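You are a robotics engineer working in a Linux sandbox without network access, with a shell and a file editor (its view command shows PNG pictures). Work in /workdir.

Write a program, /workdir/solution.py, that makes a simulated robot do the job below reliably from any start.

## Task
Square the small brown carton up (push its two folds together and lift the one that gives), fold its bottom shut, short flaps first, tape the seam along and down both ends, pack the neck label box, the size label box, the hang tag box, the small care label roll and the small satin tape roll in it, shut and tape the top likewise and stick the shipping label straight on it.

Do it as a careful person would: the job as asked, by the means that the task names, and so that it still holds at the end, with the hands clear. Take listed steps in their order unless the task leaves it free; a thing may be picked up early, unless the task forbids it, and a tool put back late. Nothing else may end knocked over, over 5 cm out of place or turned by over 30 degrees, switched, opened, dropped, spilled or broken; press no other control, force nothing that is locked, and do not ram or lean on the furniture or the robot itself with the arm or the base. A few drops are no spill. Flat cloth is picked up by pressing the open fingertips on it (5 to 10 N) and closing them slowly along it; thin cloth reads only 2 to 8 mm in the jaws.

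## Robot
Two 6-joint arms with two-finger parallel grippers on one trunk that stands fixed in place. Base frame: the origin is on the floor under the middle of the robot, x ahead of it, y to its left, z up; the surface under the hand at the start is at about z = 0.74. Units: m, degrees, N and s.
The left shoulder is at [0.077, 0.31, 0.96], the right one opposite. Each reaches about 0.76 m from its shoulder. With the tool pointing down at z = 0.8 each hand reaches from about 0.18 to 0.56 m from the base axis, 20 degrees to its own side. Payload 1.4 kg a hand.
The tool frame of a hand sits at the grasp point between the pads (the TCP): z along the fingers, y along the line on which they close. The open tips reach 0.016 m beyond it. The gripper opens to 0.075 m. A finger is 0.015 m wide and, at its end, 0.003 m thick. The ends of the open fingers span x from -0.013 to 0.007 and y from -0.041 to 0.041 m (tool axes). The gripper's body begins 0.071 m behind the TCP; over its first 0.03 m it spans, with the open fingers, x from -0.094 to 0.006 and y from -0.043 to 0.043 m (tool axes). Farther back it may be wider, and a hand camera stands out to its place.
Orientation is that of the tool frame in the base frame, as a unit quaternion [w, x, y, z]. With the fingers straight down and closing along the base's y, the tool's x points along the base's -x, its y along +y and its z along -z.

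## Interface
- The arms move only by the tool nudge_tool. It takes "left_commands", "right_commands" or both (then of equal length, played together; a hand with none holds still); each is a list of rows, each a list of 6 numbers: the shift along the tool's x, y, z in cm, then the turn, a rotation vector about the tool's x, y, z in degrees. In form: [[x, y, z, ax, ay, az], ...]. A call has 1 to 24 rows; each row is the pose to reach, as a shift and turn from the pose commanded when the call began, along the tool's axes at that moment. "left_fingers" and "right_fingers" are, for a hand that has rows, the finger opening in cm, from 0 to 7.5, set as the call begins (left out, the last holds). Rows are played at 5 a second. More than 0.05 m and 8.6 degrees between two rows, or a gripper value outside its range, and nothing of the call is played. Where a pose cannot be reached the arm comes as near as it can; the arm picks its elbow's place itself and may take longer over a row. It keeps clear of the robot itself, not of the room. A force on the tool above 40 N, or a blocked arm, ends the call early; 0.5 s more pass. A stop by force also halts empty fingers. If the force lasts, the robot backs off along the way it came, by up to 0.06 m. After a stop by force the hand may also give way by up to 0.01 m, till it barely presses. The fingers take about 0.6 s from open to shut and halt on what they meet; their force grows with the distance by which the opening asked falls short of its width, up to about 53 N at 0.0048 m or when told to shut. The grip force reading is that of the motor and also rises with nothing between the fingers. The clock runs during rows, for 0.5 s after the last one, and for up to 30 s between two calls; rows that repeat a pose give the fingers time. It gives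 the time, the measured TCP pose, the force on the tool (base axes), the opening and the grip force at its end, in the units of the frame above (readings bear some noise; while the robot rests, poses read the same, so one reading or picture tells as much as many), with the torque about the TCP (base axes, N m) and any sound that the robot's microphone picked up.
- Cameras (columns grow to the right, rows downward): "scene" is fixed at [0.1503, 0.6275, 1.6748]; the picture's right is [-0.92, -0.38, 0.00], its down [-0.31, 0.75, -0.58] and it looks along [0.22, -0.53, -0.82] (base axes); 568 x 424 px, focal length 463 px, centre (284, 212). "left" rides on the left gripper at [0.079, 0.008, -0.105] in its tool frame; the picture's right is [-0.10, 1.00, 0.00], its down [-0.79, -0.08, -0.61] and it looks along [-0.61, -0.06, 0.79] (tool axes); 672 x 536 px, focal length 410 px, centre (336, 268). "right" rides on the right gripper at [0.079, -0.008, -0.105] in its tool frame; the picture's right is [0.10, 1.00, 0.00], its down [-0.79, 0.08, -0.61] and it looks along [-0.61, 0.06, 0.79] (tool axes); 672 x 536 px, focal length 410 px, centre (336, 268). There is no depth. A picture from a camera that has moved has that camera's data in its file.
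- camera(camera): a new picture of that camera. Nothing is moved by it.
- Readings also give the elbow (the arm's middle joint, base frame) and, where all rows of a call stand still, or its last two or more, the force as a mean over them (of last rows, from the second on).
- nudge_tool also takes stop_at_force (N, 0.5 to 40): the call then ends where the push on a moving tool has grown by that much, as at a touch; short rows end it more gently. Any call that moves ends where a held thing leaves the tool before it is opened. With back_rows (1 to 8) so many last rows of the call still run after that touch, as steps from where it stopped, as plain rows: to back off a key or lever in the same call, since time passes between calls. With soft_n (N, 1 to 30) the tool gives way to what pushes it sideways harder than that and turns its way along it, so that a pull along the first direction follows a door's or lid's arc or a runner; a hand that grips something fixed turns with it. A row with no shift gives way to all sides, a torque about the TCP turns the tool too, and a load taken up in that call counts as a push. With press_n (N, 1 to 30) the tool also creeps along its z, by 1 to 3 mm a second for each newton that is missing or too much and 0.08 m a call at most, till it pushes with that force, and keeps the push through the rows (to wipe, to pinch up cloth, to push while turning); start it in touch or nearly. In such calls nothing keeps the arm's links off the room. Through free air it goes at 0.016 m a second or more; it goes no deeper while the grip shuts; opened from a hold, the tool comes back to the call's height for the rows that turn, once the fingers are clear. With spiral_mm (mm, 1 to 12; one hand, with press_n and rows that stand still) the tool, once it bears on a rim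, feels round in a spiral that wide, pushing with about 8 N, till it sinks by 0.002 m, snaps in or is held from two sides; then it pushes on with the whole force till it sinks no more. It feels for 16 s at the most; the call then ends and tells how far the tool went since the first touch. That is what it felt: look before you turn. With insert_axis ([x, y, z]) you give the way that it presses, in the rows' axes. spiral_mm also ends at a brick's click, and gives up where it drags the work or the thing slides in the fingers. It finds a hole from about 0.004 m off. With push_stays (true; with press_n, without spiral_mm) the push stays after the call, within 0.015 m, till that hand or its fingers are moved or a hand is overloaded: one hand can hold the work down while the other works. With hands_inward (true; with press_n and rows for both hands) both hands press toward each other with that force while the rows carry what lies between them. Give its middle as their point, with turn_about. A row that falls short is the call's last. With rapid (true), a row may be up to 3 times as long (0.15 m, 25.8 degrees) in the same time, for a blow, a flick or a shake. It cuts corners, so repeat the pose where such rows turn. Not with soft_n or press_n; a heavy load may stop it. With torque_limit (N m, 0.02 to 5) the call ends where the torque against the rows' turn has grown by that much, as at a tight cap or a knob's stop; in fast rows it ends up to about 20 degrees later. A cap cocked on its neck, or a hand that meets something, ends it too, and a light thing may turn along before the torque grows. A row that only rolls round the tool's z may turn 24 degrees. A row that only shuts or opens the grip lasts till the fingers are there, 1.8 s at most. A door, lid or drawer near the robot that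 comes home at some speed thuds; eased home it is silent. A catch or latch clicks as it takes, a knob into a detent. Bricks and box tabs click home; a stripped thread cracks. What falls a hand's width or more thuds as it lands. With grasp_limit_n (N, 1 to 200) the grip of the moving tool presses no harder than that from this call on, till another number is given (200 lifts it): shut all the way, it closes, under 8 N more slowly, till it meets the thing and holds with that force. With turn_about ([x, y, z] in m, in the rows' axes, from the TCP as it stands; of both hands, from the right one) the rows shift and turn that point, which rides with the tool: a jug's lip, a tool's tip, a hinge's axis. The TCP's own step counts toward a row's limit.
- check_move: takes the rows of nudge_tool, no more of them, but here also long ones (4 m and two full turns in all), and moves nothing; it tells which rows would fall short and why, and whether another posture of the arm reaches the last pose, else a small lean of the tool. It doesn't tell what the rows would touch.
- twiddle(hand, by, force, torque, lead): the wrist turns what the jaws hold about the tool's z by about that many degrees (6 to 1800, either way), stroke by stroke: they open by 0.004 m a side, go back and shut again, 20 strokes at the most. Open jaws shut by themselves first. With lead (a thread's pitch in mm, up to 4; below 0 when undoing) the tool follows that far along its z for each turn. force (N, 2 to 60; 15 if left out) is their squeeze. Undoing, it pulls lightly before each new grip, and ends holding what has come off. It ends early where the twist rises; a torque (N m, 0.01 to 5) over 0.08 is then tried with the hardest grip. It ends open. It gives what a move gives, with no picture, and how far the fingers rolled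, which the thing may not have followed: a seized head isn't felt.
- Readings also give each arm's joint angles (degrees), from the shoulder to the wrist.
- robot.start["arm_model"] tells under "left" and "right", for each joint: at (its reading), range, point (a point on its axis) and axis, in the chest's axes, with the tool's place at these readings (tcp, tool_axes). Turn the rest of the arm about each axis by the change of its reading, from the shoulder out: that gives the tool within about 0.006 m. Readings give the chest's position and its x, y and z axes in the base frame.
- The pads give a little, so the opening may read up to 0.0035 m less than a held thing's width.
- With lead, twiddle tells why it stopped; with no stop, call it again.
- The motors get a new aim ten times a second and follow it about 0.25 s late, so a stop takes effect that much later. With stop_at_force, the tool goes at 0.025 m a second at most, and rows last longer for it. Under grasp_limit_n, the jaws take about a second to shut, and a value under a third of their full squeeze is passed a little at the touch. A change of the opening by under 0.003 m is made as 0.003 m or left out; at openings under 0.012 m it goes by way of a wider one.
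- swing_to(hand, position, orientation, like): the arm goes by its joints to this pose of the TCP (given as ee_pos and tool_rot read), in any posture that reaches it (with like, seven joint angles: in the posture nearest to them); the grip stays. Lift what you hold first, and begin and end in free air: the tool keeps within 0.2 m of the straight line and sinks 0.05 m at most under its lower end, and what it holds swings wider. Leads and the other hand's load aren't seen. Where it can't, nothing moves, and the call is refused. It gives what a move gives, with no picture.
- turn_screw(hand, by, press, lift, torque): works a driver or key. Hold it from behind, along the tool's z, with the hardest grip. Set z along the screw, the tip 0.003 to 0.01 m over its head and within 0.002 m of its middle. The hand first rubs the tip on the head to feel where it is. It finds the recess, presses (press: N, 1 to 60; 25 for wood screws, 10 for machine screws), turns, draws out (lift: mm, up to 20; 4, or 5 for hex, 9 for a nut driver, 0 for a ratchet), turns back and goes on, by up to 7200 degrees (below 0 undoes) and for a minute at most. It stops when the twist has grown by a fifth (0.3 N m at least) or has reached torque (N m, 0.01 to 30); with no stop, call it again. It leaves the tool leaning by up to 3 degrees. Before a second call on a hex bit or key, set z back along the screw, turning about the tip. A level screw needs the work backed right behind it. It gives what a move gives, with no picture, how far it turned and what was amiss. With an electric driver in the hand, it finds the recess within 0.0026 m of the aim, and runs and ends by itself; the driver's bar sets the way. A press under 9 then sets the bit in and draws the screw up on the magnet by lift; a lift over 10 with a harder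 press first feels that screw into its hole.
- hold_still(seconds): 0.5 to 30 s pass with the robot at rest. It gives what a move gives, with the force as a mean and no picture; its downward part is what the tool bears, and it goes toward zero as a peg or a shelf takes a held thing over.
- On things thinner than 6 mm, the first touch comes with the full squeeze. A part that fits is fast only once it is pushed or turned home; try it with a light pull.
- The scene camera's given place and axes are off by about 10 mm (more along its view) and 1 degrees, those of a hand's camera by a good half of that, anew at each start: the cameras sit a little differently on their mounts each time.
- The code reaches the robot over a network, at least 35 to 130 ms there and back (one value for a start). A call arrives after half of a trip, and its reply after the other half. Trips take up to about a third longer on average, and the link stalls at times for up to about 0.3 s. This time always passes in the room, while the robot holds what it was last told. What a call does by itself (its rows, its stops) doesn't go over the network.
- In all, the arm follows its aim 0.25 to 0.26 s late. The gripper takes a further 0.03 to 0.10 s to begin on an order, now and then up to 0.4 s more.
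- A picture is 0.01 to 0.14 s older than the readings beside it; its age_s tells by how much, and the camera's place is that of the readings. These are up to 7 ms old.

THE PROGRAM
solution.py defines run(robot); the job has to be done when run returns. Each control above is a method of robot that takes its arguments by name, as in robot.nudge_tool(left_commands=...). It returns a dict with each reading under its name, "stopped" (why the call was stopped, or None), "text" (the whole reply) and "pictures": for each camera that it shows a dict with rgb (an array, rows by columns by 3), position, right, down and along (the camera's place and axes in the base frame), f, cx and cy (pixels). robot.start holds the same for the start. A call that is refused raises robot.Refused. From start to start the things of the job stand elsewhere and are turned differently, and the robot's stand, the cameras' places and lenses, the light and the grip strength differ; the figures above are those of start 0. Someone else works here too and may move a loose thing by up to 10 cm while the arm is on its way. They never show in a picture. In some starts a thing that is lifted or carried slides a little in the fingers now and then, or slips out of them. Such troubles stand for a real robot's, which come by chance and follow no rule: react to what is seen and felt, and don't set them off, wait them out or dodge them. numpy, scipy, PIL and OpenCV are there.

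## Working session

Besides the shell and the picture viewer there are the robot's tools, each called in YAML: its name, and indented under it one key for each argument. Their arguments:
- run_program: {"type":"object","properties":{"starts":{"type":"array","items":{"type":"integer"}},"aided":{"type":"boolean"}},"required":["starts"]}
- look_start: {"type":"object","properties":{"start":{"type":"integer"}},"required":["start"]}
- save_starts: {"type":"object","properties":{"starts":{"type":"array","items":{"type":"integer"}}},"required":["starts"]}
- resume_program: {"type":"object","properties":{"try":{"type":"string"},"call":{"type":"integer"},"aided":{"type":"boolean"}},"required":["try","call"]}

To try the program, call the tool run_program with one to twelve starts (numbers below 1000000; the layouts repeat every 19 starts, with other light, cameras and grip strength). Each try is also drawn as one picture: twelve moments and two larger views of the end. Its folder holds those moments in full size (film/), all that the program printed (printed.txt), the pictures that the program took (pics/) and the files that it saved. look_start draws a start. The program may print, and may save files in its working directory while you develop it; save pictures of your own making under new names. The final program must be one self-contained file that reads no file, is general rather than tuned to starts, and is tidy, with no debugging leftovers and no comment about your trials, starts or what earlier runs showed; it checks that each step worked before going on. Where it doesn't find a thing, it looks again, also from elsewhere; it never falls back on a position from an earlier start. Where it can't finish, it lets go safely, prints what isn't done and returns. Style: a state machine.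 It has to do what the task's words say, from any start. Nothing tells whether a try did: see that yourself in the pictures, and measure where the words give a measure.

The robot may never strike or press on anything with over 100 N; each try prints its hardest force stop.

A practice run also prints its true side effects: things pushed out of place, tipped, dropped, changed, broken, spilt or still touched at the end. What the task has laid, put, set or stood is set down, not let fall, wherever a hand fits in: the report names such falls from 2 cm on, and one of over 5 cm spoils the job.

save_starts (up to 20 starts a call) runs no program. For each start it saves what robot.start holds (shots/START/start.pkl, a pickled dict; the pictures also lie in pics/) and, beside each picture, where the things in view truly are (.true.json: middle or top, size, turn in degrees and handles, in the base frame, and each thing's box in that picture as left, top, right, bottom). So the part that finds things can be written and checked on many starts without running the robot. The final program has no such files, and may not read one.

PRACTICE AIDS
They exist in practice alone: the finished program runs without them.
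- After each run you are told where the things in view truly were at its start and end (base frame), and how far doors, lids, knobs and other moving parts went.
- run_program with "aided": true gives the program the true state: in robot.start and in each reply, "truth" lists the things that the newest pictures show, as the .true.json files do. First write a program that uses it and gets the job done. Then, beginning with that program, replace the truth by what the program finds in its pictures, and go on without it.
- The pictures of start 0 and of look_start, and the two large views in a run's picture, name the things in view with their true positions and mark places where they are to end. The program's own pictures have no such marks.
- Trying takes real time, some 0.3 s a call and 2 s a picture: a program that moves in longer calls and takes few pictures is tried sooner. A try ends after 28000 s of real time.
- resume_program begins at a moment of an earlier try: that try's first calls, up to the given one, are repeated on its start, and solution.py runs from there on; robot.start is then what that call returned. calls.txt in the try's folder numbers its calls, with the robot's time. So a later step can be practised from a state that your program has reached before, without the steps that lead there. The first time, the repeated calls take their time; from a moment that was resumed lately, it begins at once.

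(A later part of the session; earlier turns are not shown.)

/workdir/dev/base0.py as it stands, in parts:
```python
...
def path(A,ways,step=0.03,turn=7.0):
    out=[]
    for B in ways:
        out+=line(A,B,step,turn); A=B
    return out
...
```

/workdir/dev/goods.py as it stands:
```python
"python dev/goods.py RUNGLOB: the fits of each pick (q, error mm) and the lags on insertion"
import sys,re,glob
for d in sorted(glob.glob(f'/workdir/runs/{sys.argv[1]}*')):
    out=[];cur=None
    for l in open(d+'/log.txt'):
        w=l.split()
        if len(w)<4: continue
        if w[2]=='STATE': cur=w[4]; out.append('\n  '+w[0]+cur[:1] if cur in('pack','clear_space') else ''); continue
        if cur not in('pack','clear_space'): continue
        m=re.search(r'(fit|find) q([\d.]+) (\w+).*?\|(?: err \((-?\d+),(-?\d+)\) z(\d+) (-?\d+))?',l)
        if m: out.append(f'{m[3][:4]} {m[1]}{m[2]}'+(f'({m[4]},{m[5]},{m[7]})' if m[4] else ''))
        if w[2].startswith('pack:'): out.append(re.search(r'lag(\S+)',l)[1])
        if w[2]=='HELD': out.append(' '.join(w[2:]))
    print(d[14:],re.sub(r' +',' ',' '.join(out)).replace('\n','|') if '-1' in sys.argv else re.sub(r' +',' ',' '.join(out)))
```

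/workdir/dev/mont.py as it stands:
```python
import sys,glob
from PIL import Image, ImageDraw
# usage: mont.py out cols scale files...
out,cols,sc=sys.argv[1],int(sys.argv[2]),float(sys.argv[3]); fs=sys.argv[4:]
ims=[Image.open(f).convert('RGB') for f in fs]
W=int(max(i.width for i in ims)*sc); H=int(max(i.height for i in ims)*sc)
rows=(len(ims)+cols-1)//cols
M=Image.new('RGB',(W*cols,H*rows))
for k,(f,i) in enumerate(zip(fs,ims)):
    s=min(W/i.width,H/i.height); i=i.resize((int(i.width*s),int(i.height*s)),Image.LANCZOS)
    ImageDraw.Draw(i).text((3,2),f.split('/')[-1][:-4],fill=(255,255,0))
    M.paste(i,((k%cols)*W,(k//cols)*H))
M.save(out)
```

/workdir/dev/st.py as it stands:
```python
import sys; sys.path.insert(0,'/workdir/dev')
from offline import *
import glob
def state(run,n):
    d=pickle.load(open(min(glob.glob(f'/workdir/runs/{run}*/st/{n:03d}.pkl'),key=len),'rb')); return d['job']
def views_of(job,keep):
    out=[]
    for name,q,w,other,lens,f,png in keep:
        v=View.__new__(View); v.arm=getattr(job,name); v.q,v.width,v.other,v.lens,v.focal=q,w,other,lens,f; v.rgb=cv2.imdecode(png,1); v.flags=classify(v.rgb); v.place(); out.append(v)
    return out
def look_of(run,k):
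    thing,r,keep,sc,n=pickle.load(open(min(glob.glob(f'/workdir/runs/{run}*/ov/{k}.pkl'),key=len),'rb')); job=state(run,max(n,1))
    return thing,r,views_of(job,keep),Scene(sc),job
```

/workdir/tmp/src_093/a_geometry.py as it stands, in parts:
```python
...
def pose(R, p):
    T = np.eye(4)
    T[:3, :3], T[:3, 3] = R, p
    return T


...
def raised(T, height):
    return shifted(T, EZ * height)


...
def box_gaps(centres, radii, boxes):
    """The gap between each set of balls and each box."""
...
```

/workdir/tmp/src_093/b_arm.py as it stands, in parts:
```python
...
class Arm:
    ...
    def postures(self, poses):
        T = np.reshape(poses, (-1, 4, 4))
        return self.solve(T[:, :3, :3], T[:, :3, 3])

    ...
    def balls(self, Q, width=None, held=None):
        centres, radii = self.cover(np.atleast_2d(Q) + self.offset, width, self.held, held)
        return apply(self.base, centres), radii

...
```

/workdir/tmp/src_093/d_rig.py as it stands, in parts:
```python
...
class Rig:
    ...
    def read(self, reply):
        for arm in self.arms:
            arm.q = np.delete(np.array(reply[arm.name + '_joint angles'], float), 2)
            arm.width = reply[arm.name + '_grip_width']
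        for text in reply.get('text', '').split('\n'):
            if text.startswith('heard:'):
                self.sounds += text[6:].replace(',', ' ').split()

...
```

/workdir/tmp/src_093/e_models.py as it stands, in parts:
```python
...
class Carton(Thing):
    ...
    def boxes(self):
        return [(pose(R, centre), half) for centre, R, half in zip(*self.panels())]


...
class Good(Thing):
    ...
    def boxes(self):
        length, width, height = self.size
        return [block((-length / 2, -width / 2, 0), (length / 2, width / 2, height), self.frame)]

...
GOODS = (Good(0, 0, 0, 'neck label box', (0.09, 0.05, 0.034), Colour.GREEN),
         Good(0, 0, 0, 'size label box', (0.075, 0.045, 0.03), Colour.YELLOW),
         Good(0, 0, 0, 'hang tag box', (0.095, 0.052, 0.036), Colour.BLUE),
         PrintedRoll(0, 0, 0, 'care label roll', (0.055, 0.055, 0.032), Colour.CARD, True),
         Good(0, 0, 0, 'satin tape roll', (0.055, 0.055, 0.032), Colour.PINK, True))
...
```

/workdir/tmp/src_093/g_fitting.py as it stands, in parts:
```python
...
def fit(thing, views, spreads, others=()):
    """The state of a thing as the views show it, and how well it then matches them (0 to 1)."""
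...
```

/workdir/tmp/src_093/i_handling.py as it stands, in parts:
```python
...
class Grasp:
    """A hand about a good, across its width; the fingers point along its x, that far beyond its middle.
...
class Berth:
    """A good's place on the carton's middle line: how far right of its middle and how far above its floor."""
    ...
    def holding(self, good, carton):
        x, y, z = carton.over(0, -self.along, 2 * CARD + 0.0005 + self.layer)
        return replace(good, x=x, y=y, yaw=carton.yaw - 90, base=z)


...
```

View /workdir/runs/093_start111/film.png

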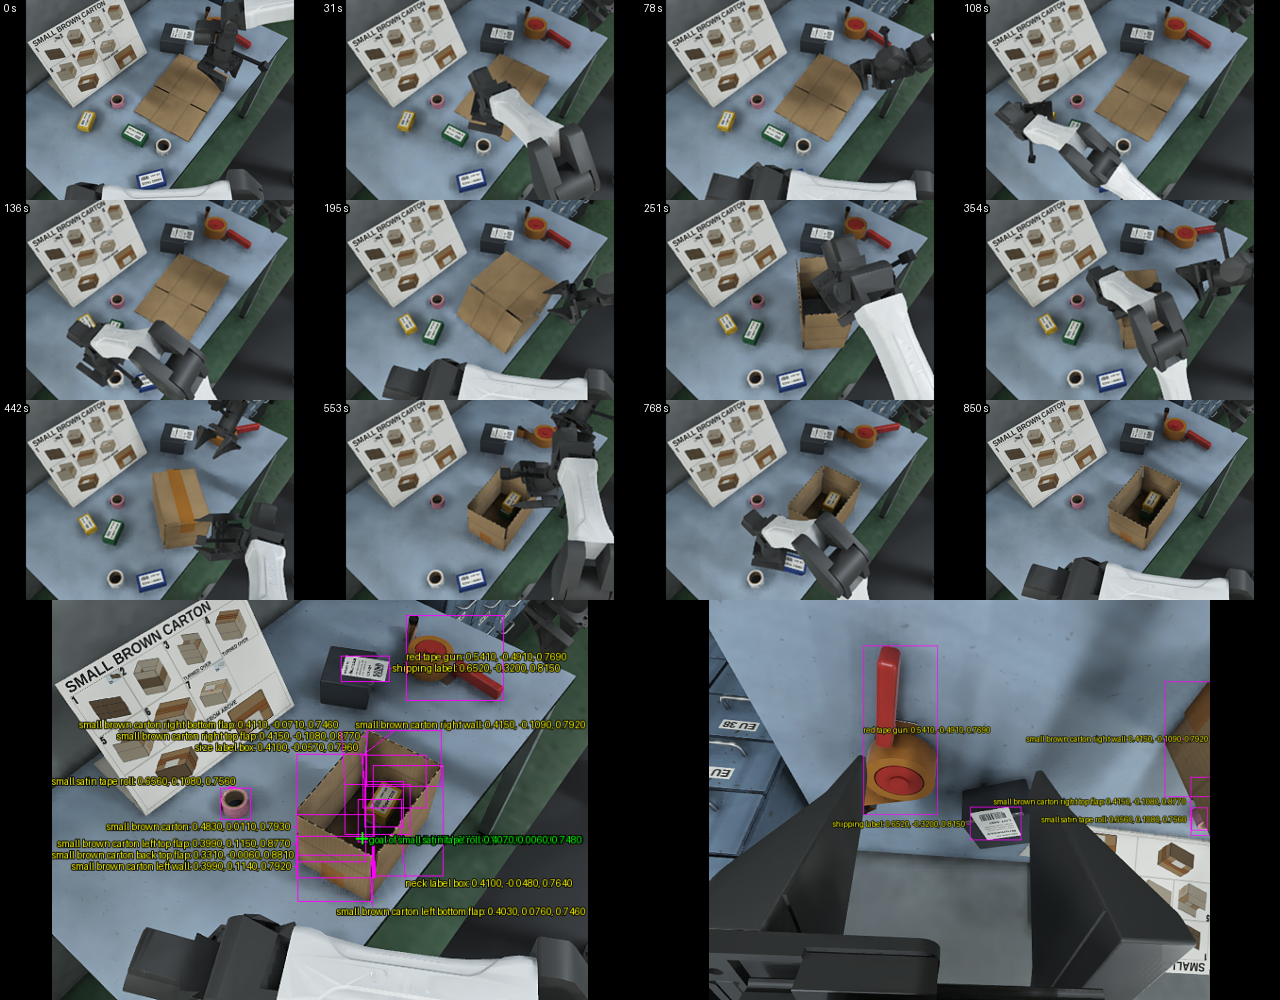

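```bash
cd /workdir && cat src/b_arm.py | sed -n 1,207p
```

```text
# -------------------------------------------------------------------------------------------------- arms

JOINT_LOW = vec(-148, -88, 2, -88, 2, -118)
JOINT_HIGH = vec(173, 118, 175, 88, 178, 118)
STIFFNESS = vec(80, 80, 80, 10, 10, 10)
SHOULDER_OUT, UPPER_ARM, FOREARM, WRIST_LINK, HAND_LENGTH, HAND_OFFSET = 0.02, 0.264, 0.2522, 0.0726, 0.16774, 0.04397
ELBOW_BEND = 13.77
LEAST_BEND = 18  # with a straighter elbow the joints' friction reads as a great force on the tool
OPEN = 0.075
TRUNK = [block((-0.167, -0.45, 0.79), (0.167, 0.45, 0.86)), block((-0.07, -0.025, 0.85), (-0.02, 0.025, 1.55)),
         *(block((0.015, y - 0.045, 0.85), (0.105, y + 0.045, 0.98)) for y in (0.3, -0.3))]
LEAN_ANGLES = np.repeat((1, 2, 3, 4.5, 6, 8, 10, 12), len(SPHERE))
LEANS = turned(np.tile(SPHERE, (8, 1)) * LEAN_ANGLES[:, None])


@dataclass
class Motion:
    """What one arm does in a call: joint rows, the wrench it exerts in each, and a finger opening."""
    arm: 'Arm'
    rows: list
    push: object = None
    grip: float = None


class Arm:
    """Kinematics, calibration and command state of one arm.

    The joints are soft springs with dry friction, so each command leads its aim by the friction and by
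    the deflection that the wanted push and the load will cause.
    """

    def __init__(self, name):
        self.name = name
        self.side = 1 if name == 'left' else -1
        self.root = vec(0.06, 0.3 * self.side, 0.96)
        self.offset, self.base, self.mount, self.calibrated = np.zeros(6), np.eye(4), np.eye(4), False
        self.lens, self.focal = np.eye(4), 1.0
        self.q, self.width = np.zeros(6), OPEN
        self.command, self.aim, self.heading, self.push = np.eye(4), np.zeros(6), np.zeros(6), np.zeros(6)
        self.load, self.held, self.wariness = None, None, 0.0

    def chain(self, Q):
        """Uncalibrated tool axes, tool point, joint points and link directions for many postures."""
        q = np.atleast_2d(Q)
        out = np.stack([cos(q[:, 0]), -self.side * sin(q[:, 0]), 0 * q[:, 0]], 1)
        across = np.stack([-out[:, 1], out[:, 0], out[:, 2]], 1)

        def tilted(angle):
            return out * sin(angle)[:, None] + EZ * cos(angle)[:, None]

        pitch = q[:, 1:4].sum(1)
        shoulder = self.root + SHOULDER_OUT * out
        elbow = shoulder + UPPER_ARM * tilted(q[:, 1])
        knuckle = elbow + FOREARM * tilted(q[:, 1] + q[:, 2] - ELBOW_BEND)
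        ahead, below = tilted(pitch), tilted(pitch + 90)
        wrist = knuckle + WRIST_LINK * ahead
        swing, roll = self.side * (q[:, 4:5] - 90), -self.side * q[:, 5:6]
        z = ahead * cos(swing) + across * sin(swing)
        x = below * cos(roll) + np.cross(z, below) * sin(roll)
        R = np.stack([x, np.cross(z, x), z], 2)
        return R, wrist + HAND_LENGTH * z + HAND_OFFSET * x, (shoulder, elbow, knuckle, wrist), (across, below)

    def nominal(self, q):
        R, p = self.chain(q)[:2]
        return pose(R[0], p[0])

    def tool(self, q):
        return self.base @ self.nominal(q + self.offset)

    @property
    def goal(self):
        return self.tool(self.aim)

    @property
    def actual(self):
        return self.tool(self.q)

    @property
    def lag(self):
        """How far the fingertips are from where they are meant to be."""
        return apply(self.actual, FINGERTIP) - apply(self.goal, FINGERTIP)

    @property
    def rest(self):
        return pose(down(0, 20), (0.3, 0.42 * self.side, 1.0))

    def bearing(self, point):
        return azimuth(point[:2] - self.root[:2])

    def solve(self, R, p):
        """Joint angles for many tool poses, and the room left to the nearest joint limit."""
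        R, p = self.base[:3, :3].T @ R, apply(inverse(self.base), p)
        wrist = p - HAND_LENGTH * R[..., 2] - HAND_OFFSET * R[..., 0] - self.root
        x, z = np.broadcast_to(R[..., 0], wrist.shape), np.broadcast_to(R[..., 2], wrist.shape)
        yaw = np.arctan2(wrist[..., 1], wrist[..., 0])
        c, s = np.cos(yaw), np.sin(yaw)
        swing = np.arcsin(np.clip(z[..., 1] * c - z[..., 0] * s, -1, 1))
        pitch = np.arctan2(z[..., 0] * c + z[..., 1] * s, z[..., 2]) % (2 * math.pi)
        far = np.hypot(wrist[..., 0], wrist[..., 1]) - SHOULDER_OUT - WRIST_LINK * np.sin(pitch)
        high = wrist[..., 2] - WRIST_LINK * np.cos(pitch)
        fold = (far ** 2 + high ** 2 - UPPER_ARM ** 2 - FOREARM ** 2) / (2 * UPPER_ARM * FOREARM)
        bend = np.arccos(np.clip(fold, -1, 1))
        lift = np.arctan2(far, high) - np.arctan2(FOREARM * np.sin(bend), UPPER_ARM + FOREARM * np.cos(bend))
        below = np.stack([c * np.cos(pitch), s * np.cos(pitch), -np.sin(pitch)], -1)
        roll = np.arctan2((x * np.cross(z, below)).sum(-1), (x * below).sum(-1))
        elbow = bend + rad(ELBOW_BEND)
        q = deg(np.stack([-self.side * yaw, lift, elbow, pitch - lift - elbow, math.pi / 2 + self.side * swing,
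                          -self.side * roll], -1)) - self.offset
        return q, np.minimum(np.minimum(q - JOINT_LOW, JOINT_HIGH - q).min(-1), deg(bend) - LEAST_BEND)

    def postures(self, poses):
        T = np.reshape(poses, (-1, 4, 4))
        return self.solve(T[:, :3, :3], T[:, :3, 3])

    def room(self, poses):
        return self.postures(poses)[1].min()

    def joints(self, poses):
        """Joint angles for poses; one just out of reach is leant about its fingertips as little as will do."""
        def solved(R, p):
            Q, room = self.solve(R, p)
            return Q, np.minimum(room, self.own_gap(Q) / 0.002 - 2)

        T = np.reshape(poses, (-1, 4, 4))
        Q, room = solved(T[:, :3, :3], T[:, :3, 3])
        for k in np.flatnonzero(room < 2):
            R = LEANS @ T[k, :3, :3]
            options, rooms = solved(R, apply(T[k], FINGERTIP) - R @ FINGERTIP)
            best = np.argmax(np.minimum(rooms, 2.5) - LEAN_ANGLES / 20 + rooms / 1000)
            if rooms[best] < -2:
                raise Setback(f'the {self.name} hand cannot reach a pose')
            Q[k] = options[best]
        return Q

    def lead(self, q, heading, push):
        """The joint angles to command so that the arm comes to rest at q while it exerts the push."""
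        R, p, points, (across, below) = self.chain(q + self.offset)
        (shoulder, elbow, knuckle, wrist), z = (point[0] for point in points), R[0, :, 2]
        pivots = np.array([self.root, shoulder, elbow, knuckle, wrist, wrist])
        spins = np.array([-self.side * EZ, *[across[0]] * 3, -self.side * below[0], -self.side * z])
        force, moment = push[:3], push[3:]
        if self.load is not None:
            weight = EZ * 9.81 * self.load[0]
            force, moment = force + weight, moment + np.cross(R[0] @ self.load[1], weight)
        torque = (spins * (np.cross(p[0] - pivots, force) + moment)).sum(1)
        masses = vec(1.47, 0.98, 0.47, 0.4, 0.6) * 9.81
        centres = np.array([(shoulder + elbow) / 2, (elbow + knuckle) / 2, (knuckle + wrist) / 2,
                            wrist + 0.03 * z, wrist + 0.09 * z])
        out = np.cross(across[0], EZ)
        on_shoulder = abs(masses @ (centres - shoulder) @ out)
        on_knuckle = abs(masses[2:] @ (centres[2:] - knuckle) @ out)
        friction = vec(0.48, 0.38 + 0.11 * on_shoulder, 1.02, 0.72 + 0.26 * on_knuckle, 0.92, 0.76)
        return np.clip(q + friction * heading + deg(torque / STIFFNESS), JOINT_LOW + 0.2, JOINT_HIGH - 0.2)

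    def along(self, poses, push=None, grip=None):
        """A row for each pose. A single push is reached by the last row; a list gives one for each row."""
        return Motion(self, list(self.joints(poses)), push, grip)

    def to(self, *poses, step=0.015, push=None, grip=None):
        ends = [self.goal, *poses]
        return self.along([T for A, B in zip(ends, ends[1:]) for T in line(A, B, step)], push, grip)

    def stay(self, rows=3, push=None, grip=None):
        return Motion(self, [self.aim] * rows, push, grip)

    def cover(self, Q, width=None, *loads):
        """Centres and radii of balls over the hand, its loads and the links of the uncalibrated arm."""
        R, p, (shoulder, elbow, knuckle, wrist), (across, below) = self.chain(Q)
        hand = hand_balls(round(self.width if width is None else width, 3))
        hand = np.vstack([hand, *(load for load in loads if load is not None)])
        back = np.cross(unit(knuckle - elbow), across)
        links = [(wrist - below * t, 0.032) for t in (0.045, 0.075)] + [((knuckle + wrist) / 2 - 0.038 * below, 0.033)]
        links += [(knuckle + across * t, 0.042) for t in (-0.012, 0.012)]
        links += [(elbow + (knuckle - elbow) * t + back * (0.04 - 0.018 * t), 0.041) for t in np.linspace(0, 0.85, 6)]
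        links += [(shoulder + (elbow - shoulder) * t, 0.045) for t in (0.45, 0.65, 0.85, 1)]
        centres = np.concatenate([np.einsum('nij,kj->nki', R, hand[:, :3]) + p[:, None],
                                  np.stack([centre for centre, _ in links], 1)], 1)
        return centres, np.r_[hand[:, 3], [radius for _, radius in links]]

    def balls(self, Q, width=None, held=None):
        centres, radii = self.cover(np.atleast_2d(Q) + self.offset, width, self.held, held)
        return apply(self.base, centres), radii

    def own_gap(self, Q, width=None):
        """The gap from the hand to the trunk and to its own upper arm, as the robot's controller reckons it."""
        centres, radii = self.cover(Q, width)
        shoulder, elbow = self.chain(Q)[2][:2]
        own = np.stack([shoulder + (elbow - shoulder) * t for t in np.linspace(0, 0.5, 6)]
                       + [0 * shoulder + self.root - EZ * depth for depth in (0.04, 0.08)], 1)
        hand = len(hand_balls(0.0)) + 2
        return np.minimum(ball_gaps(centres[:, :hand], radii[:hand], own, vec(*[0.049] * 6, 0.069, 0.069)),
                          box_gaps(centres, radii, TRUNK).min(1)) - self.wariness


@functools.lru_cache(None)
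def hand_balls(width):
    """Balls (x, y, z, radius) over the gripper in the tool frame."""
    finger = ((1.5, 1.5, 13, 4.5), (0, 2.5, 5, 6), (-1, 3.5, -5, 7), (-13, 3.5, -5, 7), (-3, 6, -20, 9),
              (-24, 6, -20, 9), (-6, 10, -36, 12), (-36, 10, -36, 12), (-8, 14, -53, 14), (-36, 14, -53, 14),
              (-62, 14, -55, 14), (-84, 14, -58, 13))
    balls = [(x, side * (width * 500 + y), z, r) for x, y, z, r in finger for side in (1, -1)]
    balls += [(x, y, -77, 15) for x in (-83, -58, -32, -7) for y in (-32, -11, 11, 32)]
    balls += [(-44, 0, z, 31) for z in (-112, -135, -158, -180)]
    balls += [(x, 0, -125, 11) for x in (0, 20, 40, 60)] + [(83, 0, -122, 21)]
    return np.array(balls) / 1000
```

```bash
cd /workdir && python dev/goods.py 092 -1 | sed 's/cart fit[0-9.]*[^ ]*//g' | cut -c1-900 | python -c "
import sys,re
for l in sys.stdin:
    out=[]
    for part in l.split('|')[1:]:
        m=re.findall(r'(\w+) fit[\d.]+\((\S+?)\)',part); lags=re.findall(r' (\(-?\d+,-?\d+,-?\d+\))',part)
        if lags: out.append((m[-1][0] if m else '?')+lags[0])
    print(l.split()[0][-8:],*out)
"; for k in 1 19 25 26 31 33 34 35 36 37; do python - <<E
import re
t=open('runs/092_start$k/log.txt').read()
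E
done; sed -n 1,60p src/a_geometry.py | tail -32
```

```text
2_start1 neck(-4,4,-3) size(2,3,-5) hang(-5,0,-2) care(-6,5,-3) sati(-5,8,4)
_start19 neck(2,1,-2) size(1,5,-4) hang(-5,0,-3) care(-8,8,-1) sati(-7,4,8)
_start25 neck(-4,5,-3) size(3,4,-2) hang(-4,-1,-1) care(-4,4,-1) sati(-6,4,-2)
_start26 neck(-3,4,-4) size(3,1,-3) hang(-3,-3,-4) care(-2,1,-1) sati(-1,-2,-1)
_start31 neck(-5,5,-7) size(3,3,-2) hang(-6,3,2) care(-5,2,-4) sati(-7,3,-4)
_start33 neck(-6,4,-7) size(1,5,-5) hang(-5,-1,-5) care(-2,3,-2) sati(-7,6,5)
_start34 neck(-7,6,-5) size(2,4,-4) hang(-3,4,22) hang(-2,3,21) hang(-2,-1,0) care(-6,8,-2) sati(-7,3,-4)
_start35 neck(-5,5,-5) size(0,4,-3) hang(2,2,17) care(-5,2,-3) sati(-2,1,-0)
_start36 neck(-3,4,-5) size(1,4,-4) hang(-5,-1,-3) care(-4,3,-4) sati(-6,2,-4)
_start37 neck(-2,5,-6) size(1,5,-5) hang(-2,-0,-3) care(-2,2,-4) sati(-6,3,-5)
    """A step could not be done or did not work."""


# ---------------------------------------------------------------------------------------------- geometry

def vec(*values):
    return np.array(values, float)


def unit(v):
    return np.asarray(v, float) / np.linalg.norm(v, axis=-1, keepdims=True)


def sin(angle):
    return np.sin(rad(angle))


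def cos(angle):
    return np.cos(rad(angle))


def azimuth(v):
    return deg(math.atan2(v[1], v[0]))


def wrap(angle, period=360):
    return (angle + period / 2) % period - period / 2


def turned(rotvec):
    """Rotation matrices of rotation vectors given in degrees."""
    return Rotation.from_rotvec(rad(rotvec)).as_matrix()
```

```bash
cd /workdir && cat > tmp/berth.py <<'E'
import sys; sys.path.insert(0,'/workdir/dev')
from st import *
job=state('092_start34',30); left=job.left; c=job.carton; print(c)
names=['near','right','far','left']
def gaps(good,along,layer,pitch,offset,dz=0):
    g=Berth(along,layer,pitch,offset).holding(good,c); T=raised(Grasp(left,g,pitch,offset).pose(g),dz)
    Q,room=left.postures(T); cen,rad_=left.balls(Q,good.size[1]+0.012)
    G=[box_gaps(cen,rad_,[b]).min() for b in c.boxes()[:8]]
    return f'a{1000*along:.0f} p{pitch} o{1000*offset:.0f}: room {room[0]:.0f} Rwall {1000*G[1]:.0f} Rflap {1000*G[5]:.0f} Lwall {1000*G[3]:.0f} Lflap {1000*G[7]:.0f} sides {1000*min(G[0],G[2],G[4],G[6]):.0f}'
G={g.name[:4]:g for g in GOODS}
for n,layer,opts in (('neck',0,[(a,p,o) for a in(.058,.066) for p,o in((46,.018),(46,.01),(50,.018),(42,.018),(42,.005),(46,0))]),('size',.034,[(a,p,o) for a in(.069,.075) for p,o in((46,.007),(40,.007),(46,0))]),
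  ('hang',0,[(a,p,o) for a in(-.044,-.05,-.056) for p,o in((-3,.031),(-7,.031),(-3,.036))]),('care',.036,[(a,p,0) for a in(-.004,-.012) for p in(3,-3)]),('sati',.036,[(a,p,0) for a in(-.066,-.072,-.078) for p in(-7,-11)])):
    print(n)
    for a,p,o in opts: print('  ',gaps(G[n],a,layer,p,o))
E
python tmp/berth.py
```

```text
Carton(x=0.3885522299537062, y=0.00821825054969568, yaw=-5.732046025045449, stance='upright', wall=92.56759903509221, near=0.0, right=0.0, far=0.0, left=0.0)
neck
   a58 p46 o18: room 51 Rwall 24 Rflap 7 Lwall 15 Lflap 30 sides 16
   a58 p46 o10: room 50 Rwall 32 Rflap 15 Lwall 7 Lflap 25 sides 16
   a58 p50 o18: room 47 Rwall 23 Rflap 13 Lwall 14 Lflap 37 sides 15
   a58 p42 o18: room 54 Rwall 21 Rflap -0 Lwall 17 Lflap 25 sides 16
   a58 p42 o5: room 53 Rwall 32 Rflap 13 Lwall 4 Lflap 14 sides 16
   a58 p46 o0: room 50 Rwall 41 Rflap 25 Lwall -3 Lflap 19 sides 16
   a66 p46 o18: room 51 Rwall 16 Rflap -1 Lwall 23 Lflap 36 sides 16
   a66 p46 o10: room 51 Rwall 24 Rflap 7 Lwall 15 Lflap 30 sides 16
   a66 p50 o18: room 48 Rwall 15 Rflap 5 Lwall 22 Lflap 43 sides 16
   a66 p42 o18: room 54 Rwall 14 Rflap -8 Lwall 25 Lflap 32 sides 16
   a66 p42 o5: room 54 Rwall 25 Rflap 5 Lwall 12 Lflap 21 sides 16
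   a66 p46 o0: room 50 Rwall 34 Rflap 17 Lwall 5 Lflap 23 sides 16
size
   a69 p46 o7: room 50 Rwall 24 Rflap 7 Lwall 15 Lflap 16 sides 18
   a69 p40 o7: room 56 Rwall 22 Rflap -4 Lwall 20 Lflap 19 sides 18
   a69 p46 o0: room 50 Rwall 31 Rflap 14 Lwall 8 Lflap 9 sides 18
   a75 p46 o7: room 51 Rwall 18 Rflap 1 Lwall 21 Lflap 22 sides 18
   a75 p40 o7: room 56 Rwall 16 Rflap -10 Lwall 26 Lflap 25 sides 18
   a75 p46 o0: room 50 Rwall 25 Rflap 8 Lwall 14 Lflap 15 sides 18
hang
   a-44 p-3 o31: room 31 Rwall 19 Rflap 4 Lwall 54 Lflap 1 sides 1
   a-44 p-7 o31: room 26 Rwall 14 Rflap -8 Lwall 62 Lflap 12 sides -5
   a-44 p-3 o36: room 30 Rwall 14 Rflap 2 Lwall 56 Lflap 6 sides 1
   a-50 p-3 o31: room 32 Rwall 25 Rflap 8 Lwall 53 Lflap -5 sides 1
   a-50 p-7 o31: room 27 Rwall 20 Rflap -6 Lwall 60 Lflap 6 sides -5
   a-50 p-3 o36: room 31 Rwall 20 Rflap 5 Lwall 54 Lflap 0 sides 1
   a-56 p-3 o31: room 32 Rwall 31 Rflap 12 Lwall 52 Lflap -11 sides 0
   a-56 p-7 o31: room 28 Rwall 25 Rflap -2 Lwall 58 Lflap -0 sides -5
   a-56 p-3 o36: room 32 Rwall 26 Rflap 9 Lwall 52 Lflap -6 sides 1
care
   a-4 p3 o0: room 31 Rwall 37 Rflap 18 Lwall 76 Lflap 4 sides 13
   a-4 p-3 o0: room 24 Rwall 26 Rflap 9 Lwall 87 Lflap 21 sides 13
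   a-12 p3 o0: room 32 Rwall 43 Rflap 26 Lwall 75 Lflap -0 sides 13
   a-12 p-3 o0: room 25 Rwall 31 Rflap 17 Lwall 85 Lflap 15 sides 13
sati
   a-66 p-7 o0: room 28 Rwall 71 Rflap 52 Lwall 38 Lflap 15 sides 13
   a-66 p-11 o0: room 25 Rwall 65 Rflap 37 Lwall 38 Lflap 16 sides 13
   a-72 p-7 o0: room 29 Rwall 77 Rflap 57 Lwall 32 Lflap 18 sides 13
   a-72 p-11 o0: room 26 Rwall 71 Rflap 42 Lwall 32 Lflap 17 sides 13
   a-78 p-7 o0: room 30 Rwall 83 Rflap 62 Lwall 26 Lflap 21 sides 13
   a-78 p-11 o0: room 26 Rwall 77 Rflap 47 Lwall 26 Lflap 20 sides 13
```

```bash
cd /workdir && ls runs/093_start105/film runs/093_start107/film | tr '\n' ' '; grep -n "held thing\|snag\|stopped" runs/093_start105/calls.txt | head; head -5 runs/093_start105/calls.txt | cut -c1-200; ls runs/093_start105/pics | grep png | sed -n 40,90p | tr '\n' ' '
```

```text
runs/093_start105/film: 00_0s.png 01_42s.png 02_80s.png 03_146s.png 04_207s.png 05_293s.png 06_414s.png 07_580s.png 08_754s.png 09_930s.png 10_1088s.png 11_1241s.png  runs/093_start107/film: 00_0s.png 01_39s.png 02_66s.png 03_112s.png 04_146s.png 05_210s.png 06_271s.png 07_380s.png 08_471s.png 09_648s.png 10_765s.png 11_869s.png 1 0.8 s swing_to
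2 1.6 s swing_to
3 7.2 s nudge_tool
4 7.3 s camera
5 7.4 s camera
103_left.png 114_left.png 116_left.png 119_left.png 129_left.png 132_left.png 133_right.png 141_left.png 142_right.png 144_right.png 146_right.png 149_right.png 166_left.png 167_right.png 170_right.png 172_right.png 174_right.png 188_left.png 189_right.png 205_left.png 206_right.png 208_right.png 210_right.png 212_right.png 216_right.png 218_right.png 220_right.png 222_right.png 225_right.png 235_right.png 245_left.png 267_left.png 276_right.png 278_right.png 280_right.png 282_right.png 286_right.png 288_right.png 290_right.png 292_right.png 296_right.png 300_right.png 310_left.png 311_right.png 313_right.png 315_right.png 317_right.png 326_left.png 327_right.png 329_right.png 331_right.png 
```

View /workdir/runs/093_start105/film.png

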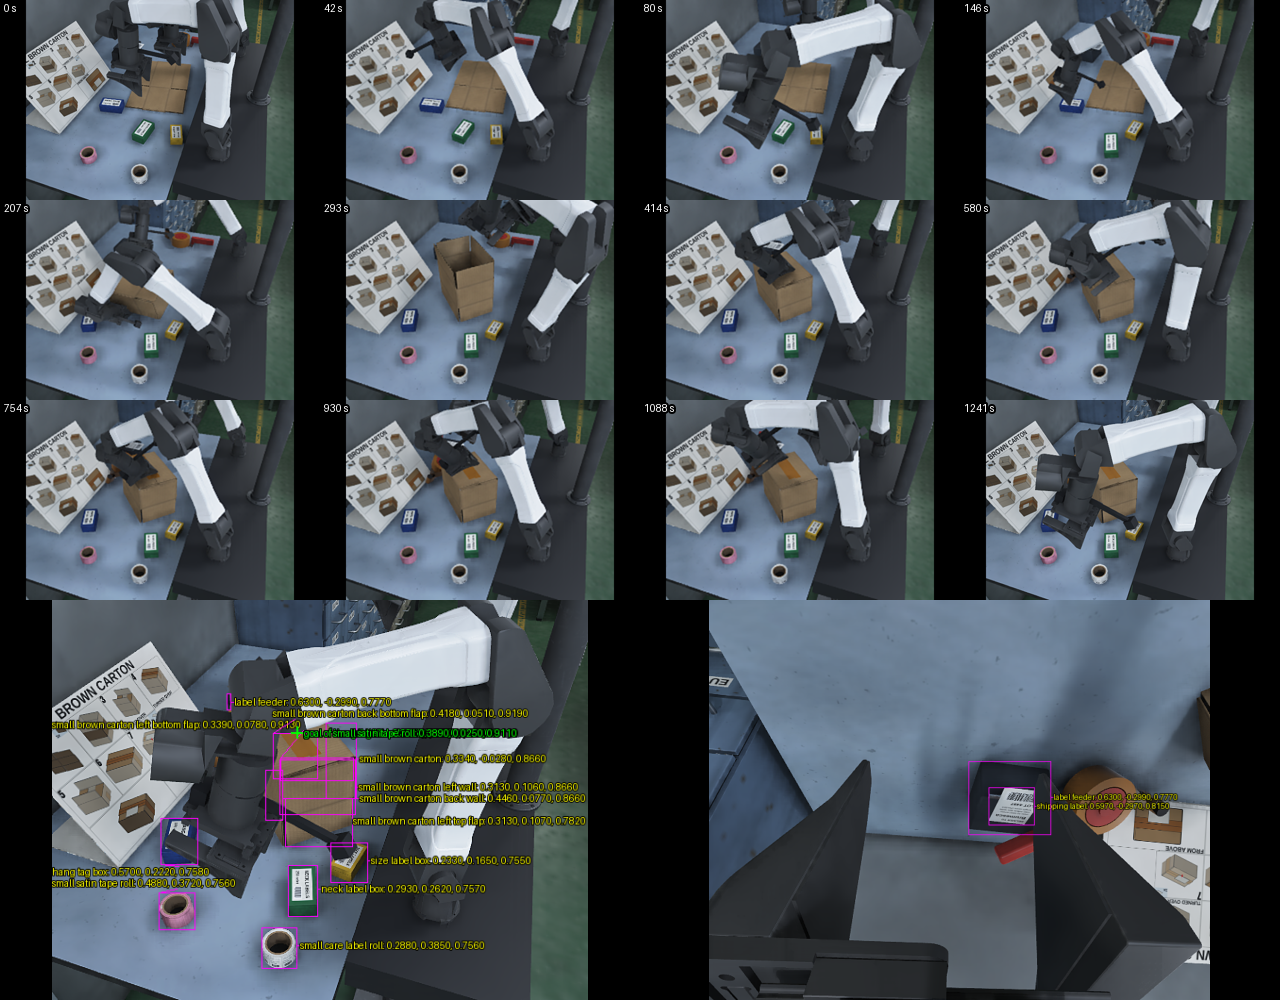

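```bash
cd /workdir && sed -n 172,300p runs/093_start105/calls.txt | awk '{printf "%s:%s:%s ",$1,$2,substr($4,1,3)}'; P=runs/093_start105/pics; python dev/mont.py tmp/m.png 4 0.47 $P/189_right.png $P/206_right.png $P/208_right.png $P/210_right.png $P/216_right.png $P/222_right.png $P/225_right.png $P/235_right.png $P/276_right.png $P/282_right.png $P/296_right.png $P/311_right.png
```

```text
172:286.0:nud 173:288.0:nud 174:288.1:cam 175:288.2:cam 176:289.3:hol 177:289.4:cam 178:290.5:hol 179:290.6:cam 180:291.7:hol 181:291.8:cam 182:292.9:hol 183:296.1:nud 184:296.2:cam 185:297.3:hol 186:297.4:cam 187:298.5:hol 188:298.6:cam 189:299.7:hol 190:299.8:cam 191:300.9:hol 192:305.8:nud 193:305.9:cam 194:307.5:nud 195:311.1:nud 196:312.3:nud 197:314.9:nud 198:315.7:nud 199:317.9:nud 200:319.3:nud 201:321.7:nud 202:321.8:cam 203:322.6:nud 204:326.7:nud 205:328.1:nud 206:330.7:nud 207:332.9:nud 208:336.5:hol 209:338.5:nud 210:342.6:nud 211:342.7:cam 212:348.5:nud 213:350.3:nud 214:351.7:nud 215:354.4:nud 216:356.2:nud 217:357.1:nud 218:362.6:nud 219:364.8:nud 220:366.1:nud 221:367.9:nud 222:369.4:nud 223:371.4:nud 224:372.8:nud 225:374.2:nud 226:378.0:nud 227:379.4:nud 228:380.4:nud 229:381.8:nud 230:384.8:nud 231:384.8:cam 232:390.9:nud 233:393.3:nud 234:394.8:nud 235:396.8:nud 236:398.8:nud 237:400.2:nud 238:405.5:nud 239:405.6:cam 240:406.7:hol 241:406.8:cam 242:407.9:hol 243:408.0:cam 244:409.1:hol 245:409.2:cam 246:410.3:hol 247:413.9:nud 248:414.0:cam 249:415.1:hol 250:415.2:cam 251:416.3:hol 252:416.4:cam 253:417.5:hol 254:417.6:cam 255:418.7:hol 256:424.4:nud 257:427.3:nud 258:427.4:cam 259:429.0:nud 260:432.4:nud 261:433.6:nud 262:433.7:cam 263:435.3:nud 264:438.3:nud 265:439.1:swi 266:439.9:swi 267:441.1:nud 268:442.3:nud 269:443.5:nud 270:446.8:nud 271:446.9:cam 272:447.0:cam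 273:448.1:hol 274:448.1:cam 275:449.4:hol 276:449.5:cam 277:450.8:hol 278:450.9:cam 279:452.0:hol 280:457.2:nud 281:459.2:nud 282:460.2:nud 283:461.2:nud 284:462.6:nud 285:467.3:nud 286:467.4:cam 287:467.5:cam 288:468.6:hol 289:468.7:cam 290:469.9:hol 291:469.9:cam 292:471.1:hol 293:471.1:cam 294:472.2:hol 295:478.0:nud 296:479.8:nud 297:481.2:nud 298:482.4:nud 299:483.8:nud 300:485.3:nud 
```

View /workdir/tmp/m.png

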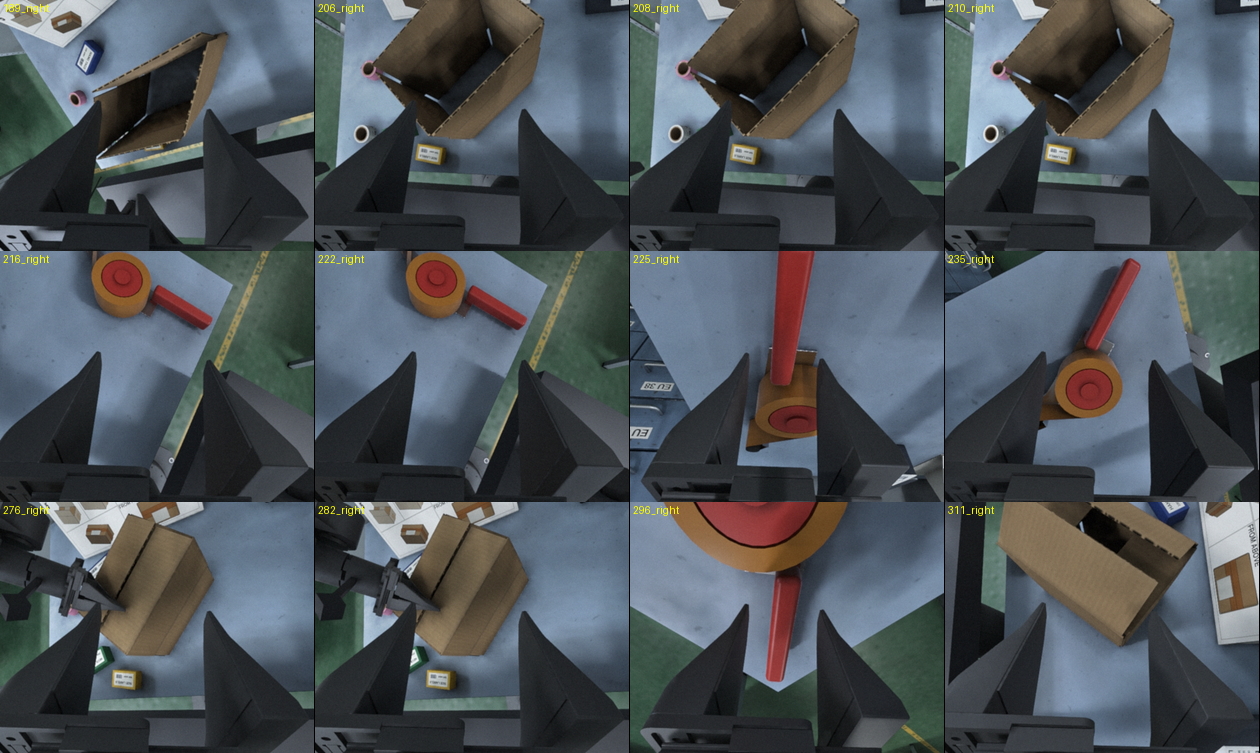

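```bash
cd /workdir && P=runs/093_start105/pics; ls $P | grep png | sed -n 91,135p | tr '\n' ' '; sed -n 300,420p runs/093_start105/calls.txt | awk '{printf "%s:%s:%s ",$1,$2,substr($4,1,3)}' | sed 's/[0-9]*:[0-9.]*:hol //g'
```

```text
333_right.png 347_left.png 355_right.png 358_right.png 360_right.png 362_right.png 366_right.png 369_right.png 387_left.png 388_right.png 390_right.png 392_right.png 395_right.png 401_right.png 403_right.png 405_right.png 407_right.png 410_right.png 415_left.png 416_right.png 422_right.png 424_right.png 426_right.png 428_right.png 430_right.png 432_right.png 434_right.png 436_right.png 438_right.png 440_right.png 442_right.png 444_right.png 446_right.png 448_right.png 451_right.png 453_right.png 455_right.png 457_right.png 459_right.png 463_right.png 465_right.png 467_right.png 469_right.png 471_right.png 473_right.png 300:485.3:nud 301:490.9:nud 302:492.3:nud 303:493.4:nud 304:494.8:nud 305:498.2:nud 306:498.3:cam 307:504.1:nud 308:506.1:nud 309:507.5:nud 310:508.3:nud 311:510.4:nud 312:511.8:nud 313:514.5:nud 314:514.6:cam 315:519.0:nud 316:519.1:cam 318:520.3:cam 319:522.6:nud 320:522.7:cam 321:524.3:nud 322:528.1:nud 323:529.3:nud 324:529.4:cam 325:531.0:nud 326:537.0:nud 327:537.1:cam 328:539.3:nud 329:540.7:nud 330:542.1:nud 331:544.9:nud 332:546.1:nud 333:550.3:nud 334:551.5:nud 335:552.9:nud 336:557.7:nud 337:566.3:nud 338:567.1:swi 339:568.0:swi 340:569.1:nud 341:570.3:nud 342:571.5:nud 343:576.5:nud 344:576.6:cam 345:576.7:cam 347:577.9:cam 349:579.0:cam 351:580.2:cam 353:583.8:nud 354:585.2:nud 355:586.4:nud 356:589.7:nud 357:589.8:cam 359:591.0:cam 361:592.2:cam 363:593.4:cam 365:596.5:nud 366:596.6:cam 367:598.1:nud 368:599.3:nud 369:600.5:nud 370:603.0:nud 371:603.1:cam 372:603.2:cam 373:605.8:nud 374:607.3:nud 375:608.5:nud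 376:611.0:nud 377:611.1:cam 378:613.2:nud 379:613.2:cam 381:614.4:cam 383:615.6:cam 384:617.5:nud 385:617.6:cam 386:620.0:nud 387:620.1:cam 389:621.2:cam 391:622.4:cam 392:624.7:nud 393:624.8:cam 395:626.0:cam 396:628.8:nud 397:628.9:cam 399:630.1:cam 401:631.2:cam 403:632.5:cam 405:636.3:nud 406:636.4:cam 407:638.8:nud 408:638.9:cam 410:640.1:cam 412:641.3:cam 414:642.5:cam 416:645.7:nud 417:645.8:cam 418:648.2:nud 419:648.3:cam 420:651.2:nud 
```

```bash
cd /workdir && P=runs/093_start105/pics; python dev/mont.py tmp/m.png 3 0.62 $P/358_right.png $P/362_right.png $P/366_right.png $P/369_right.png $P/388_right.png $P/395_right.png $P/401_right.png $P/410_right.png $P/416_right.png
```

```text
(no output)
```

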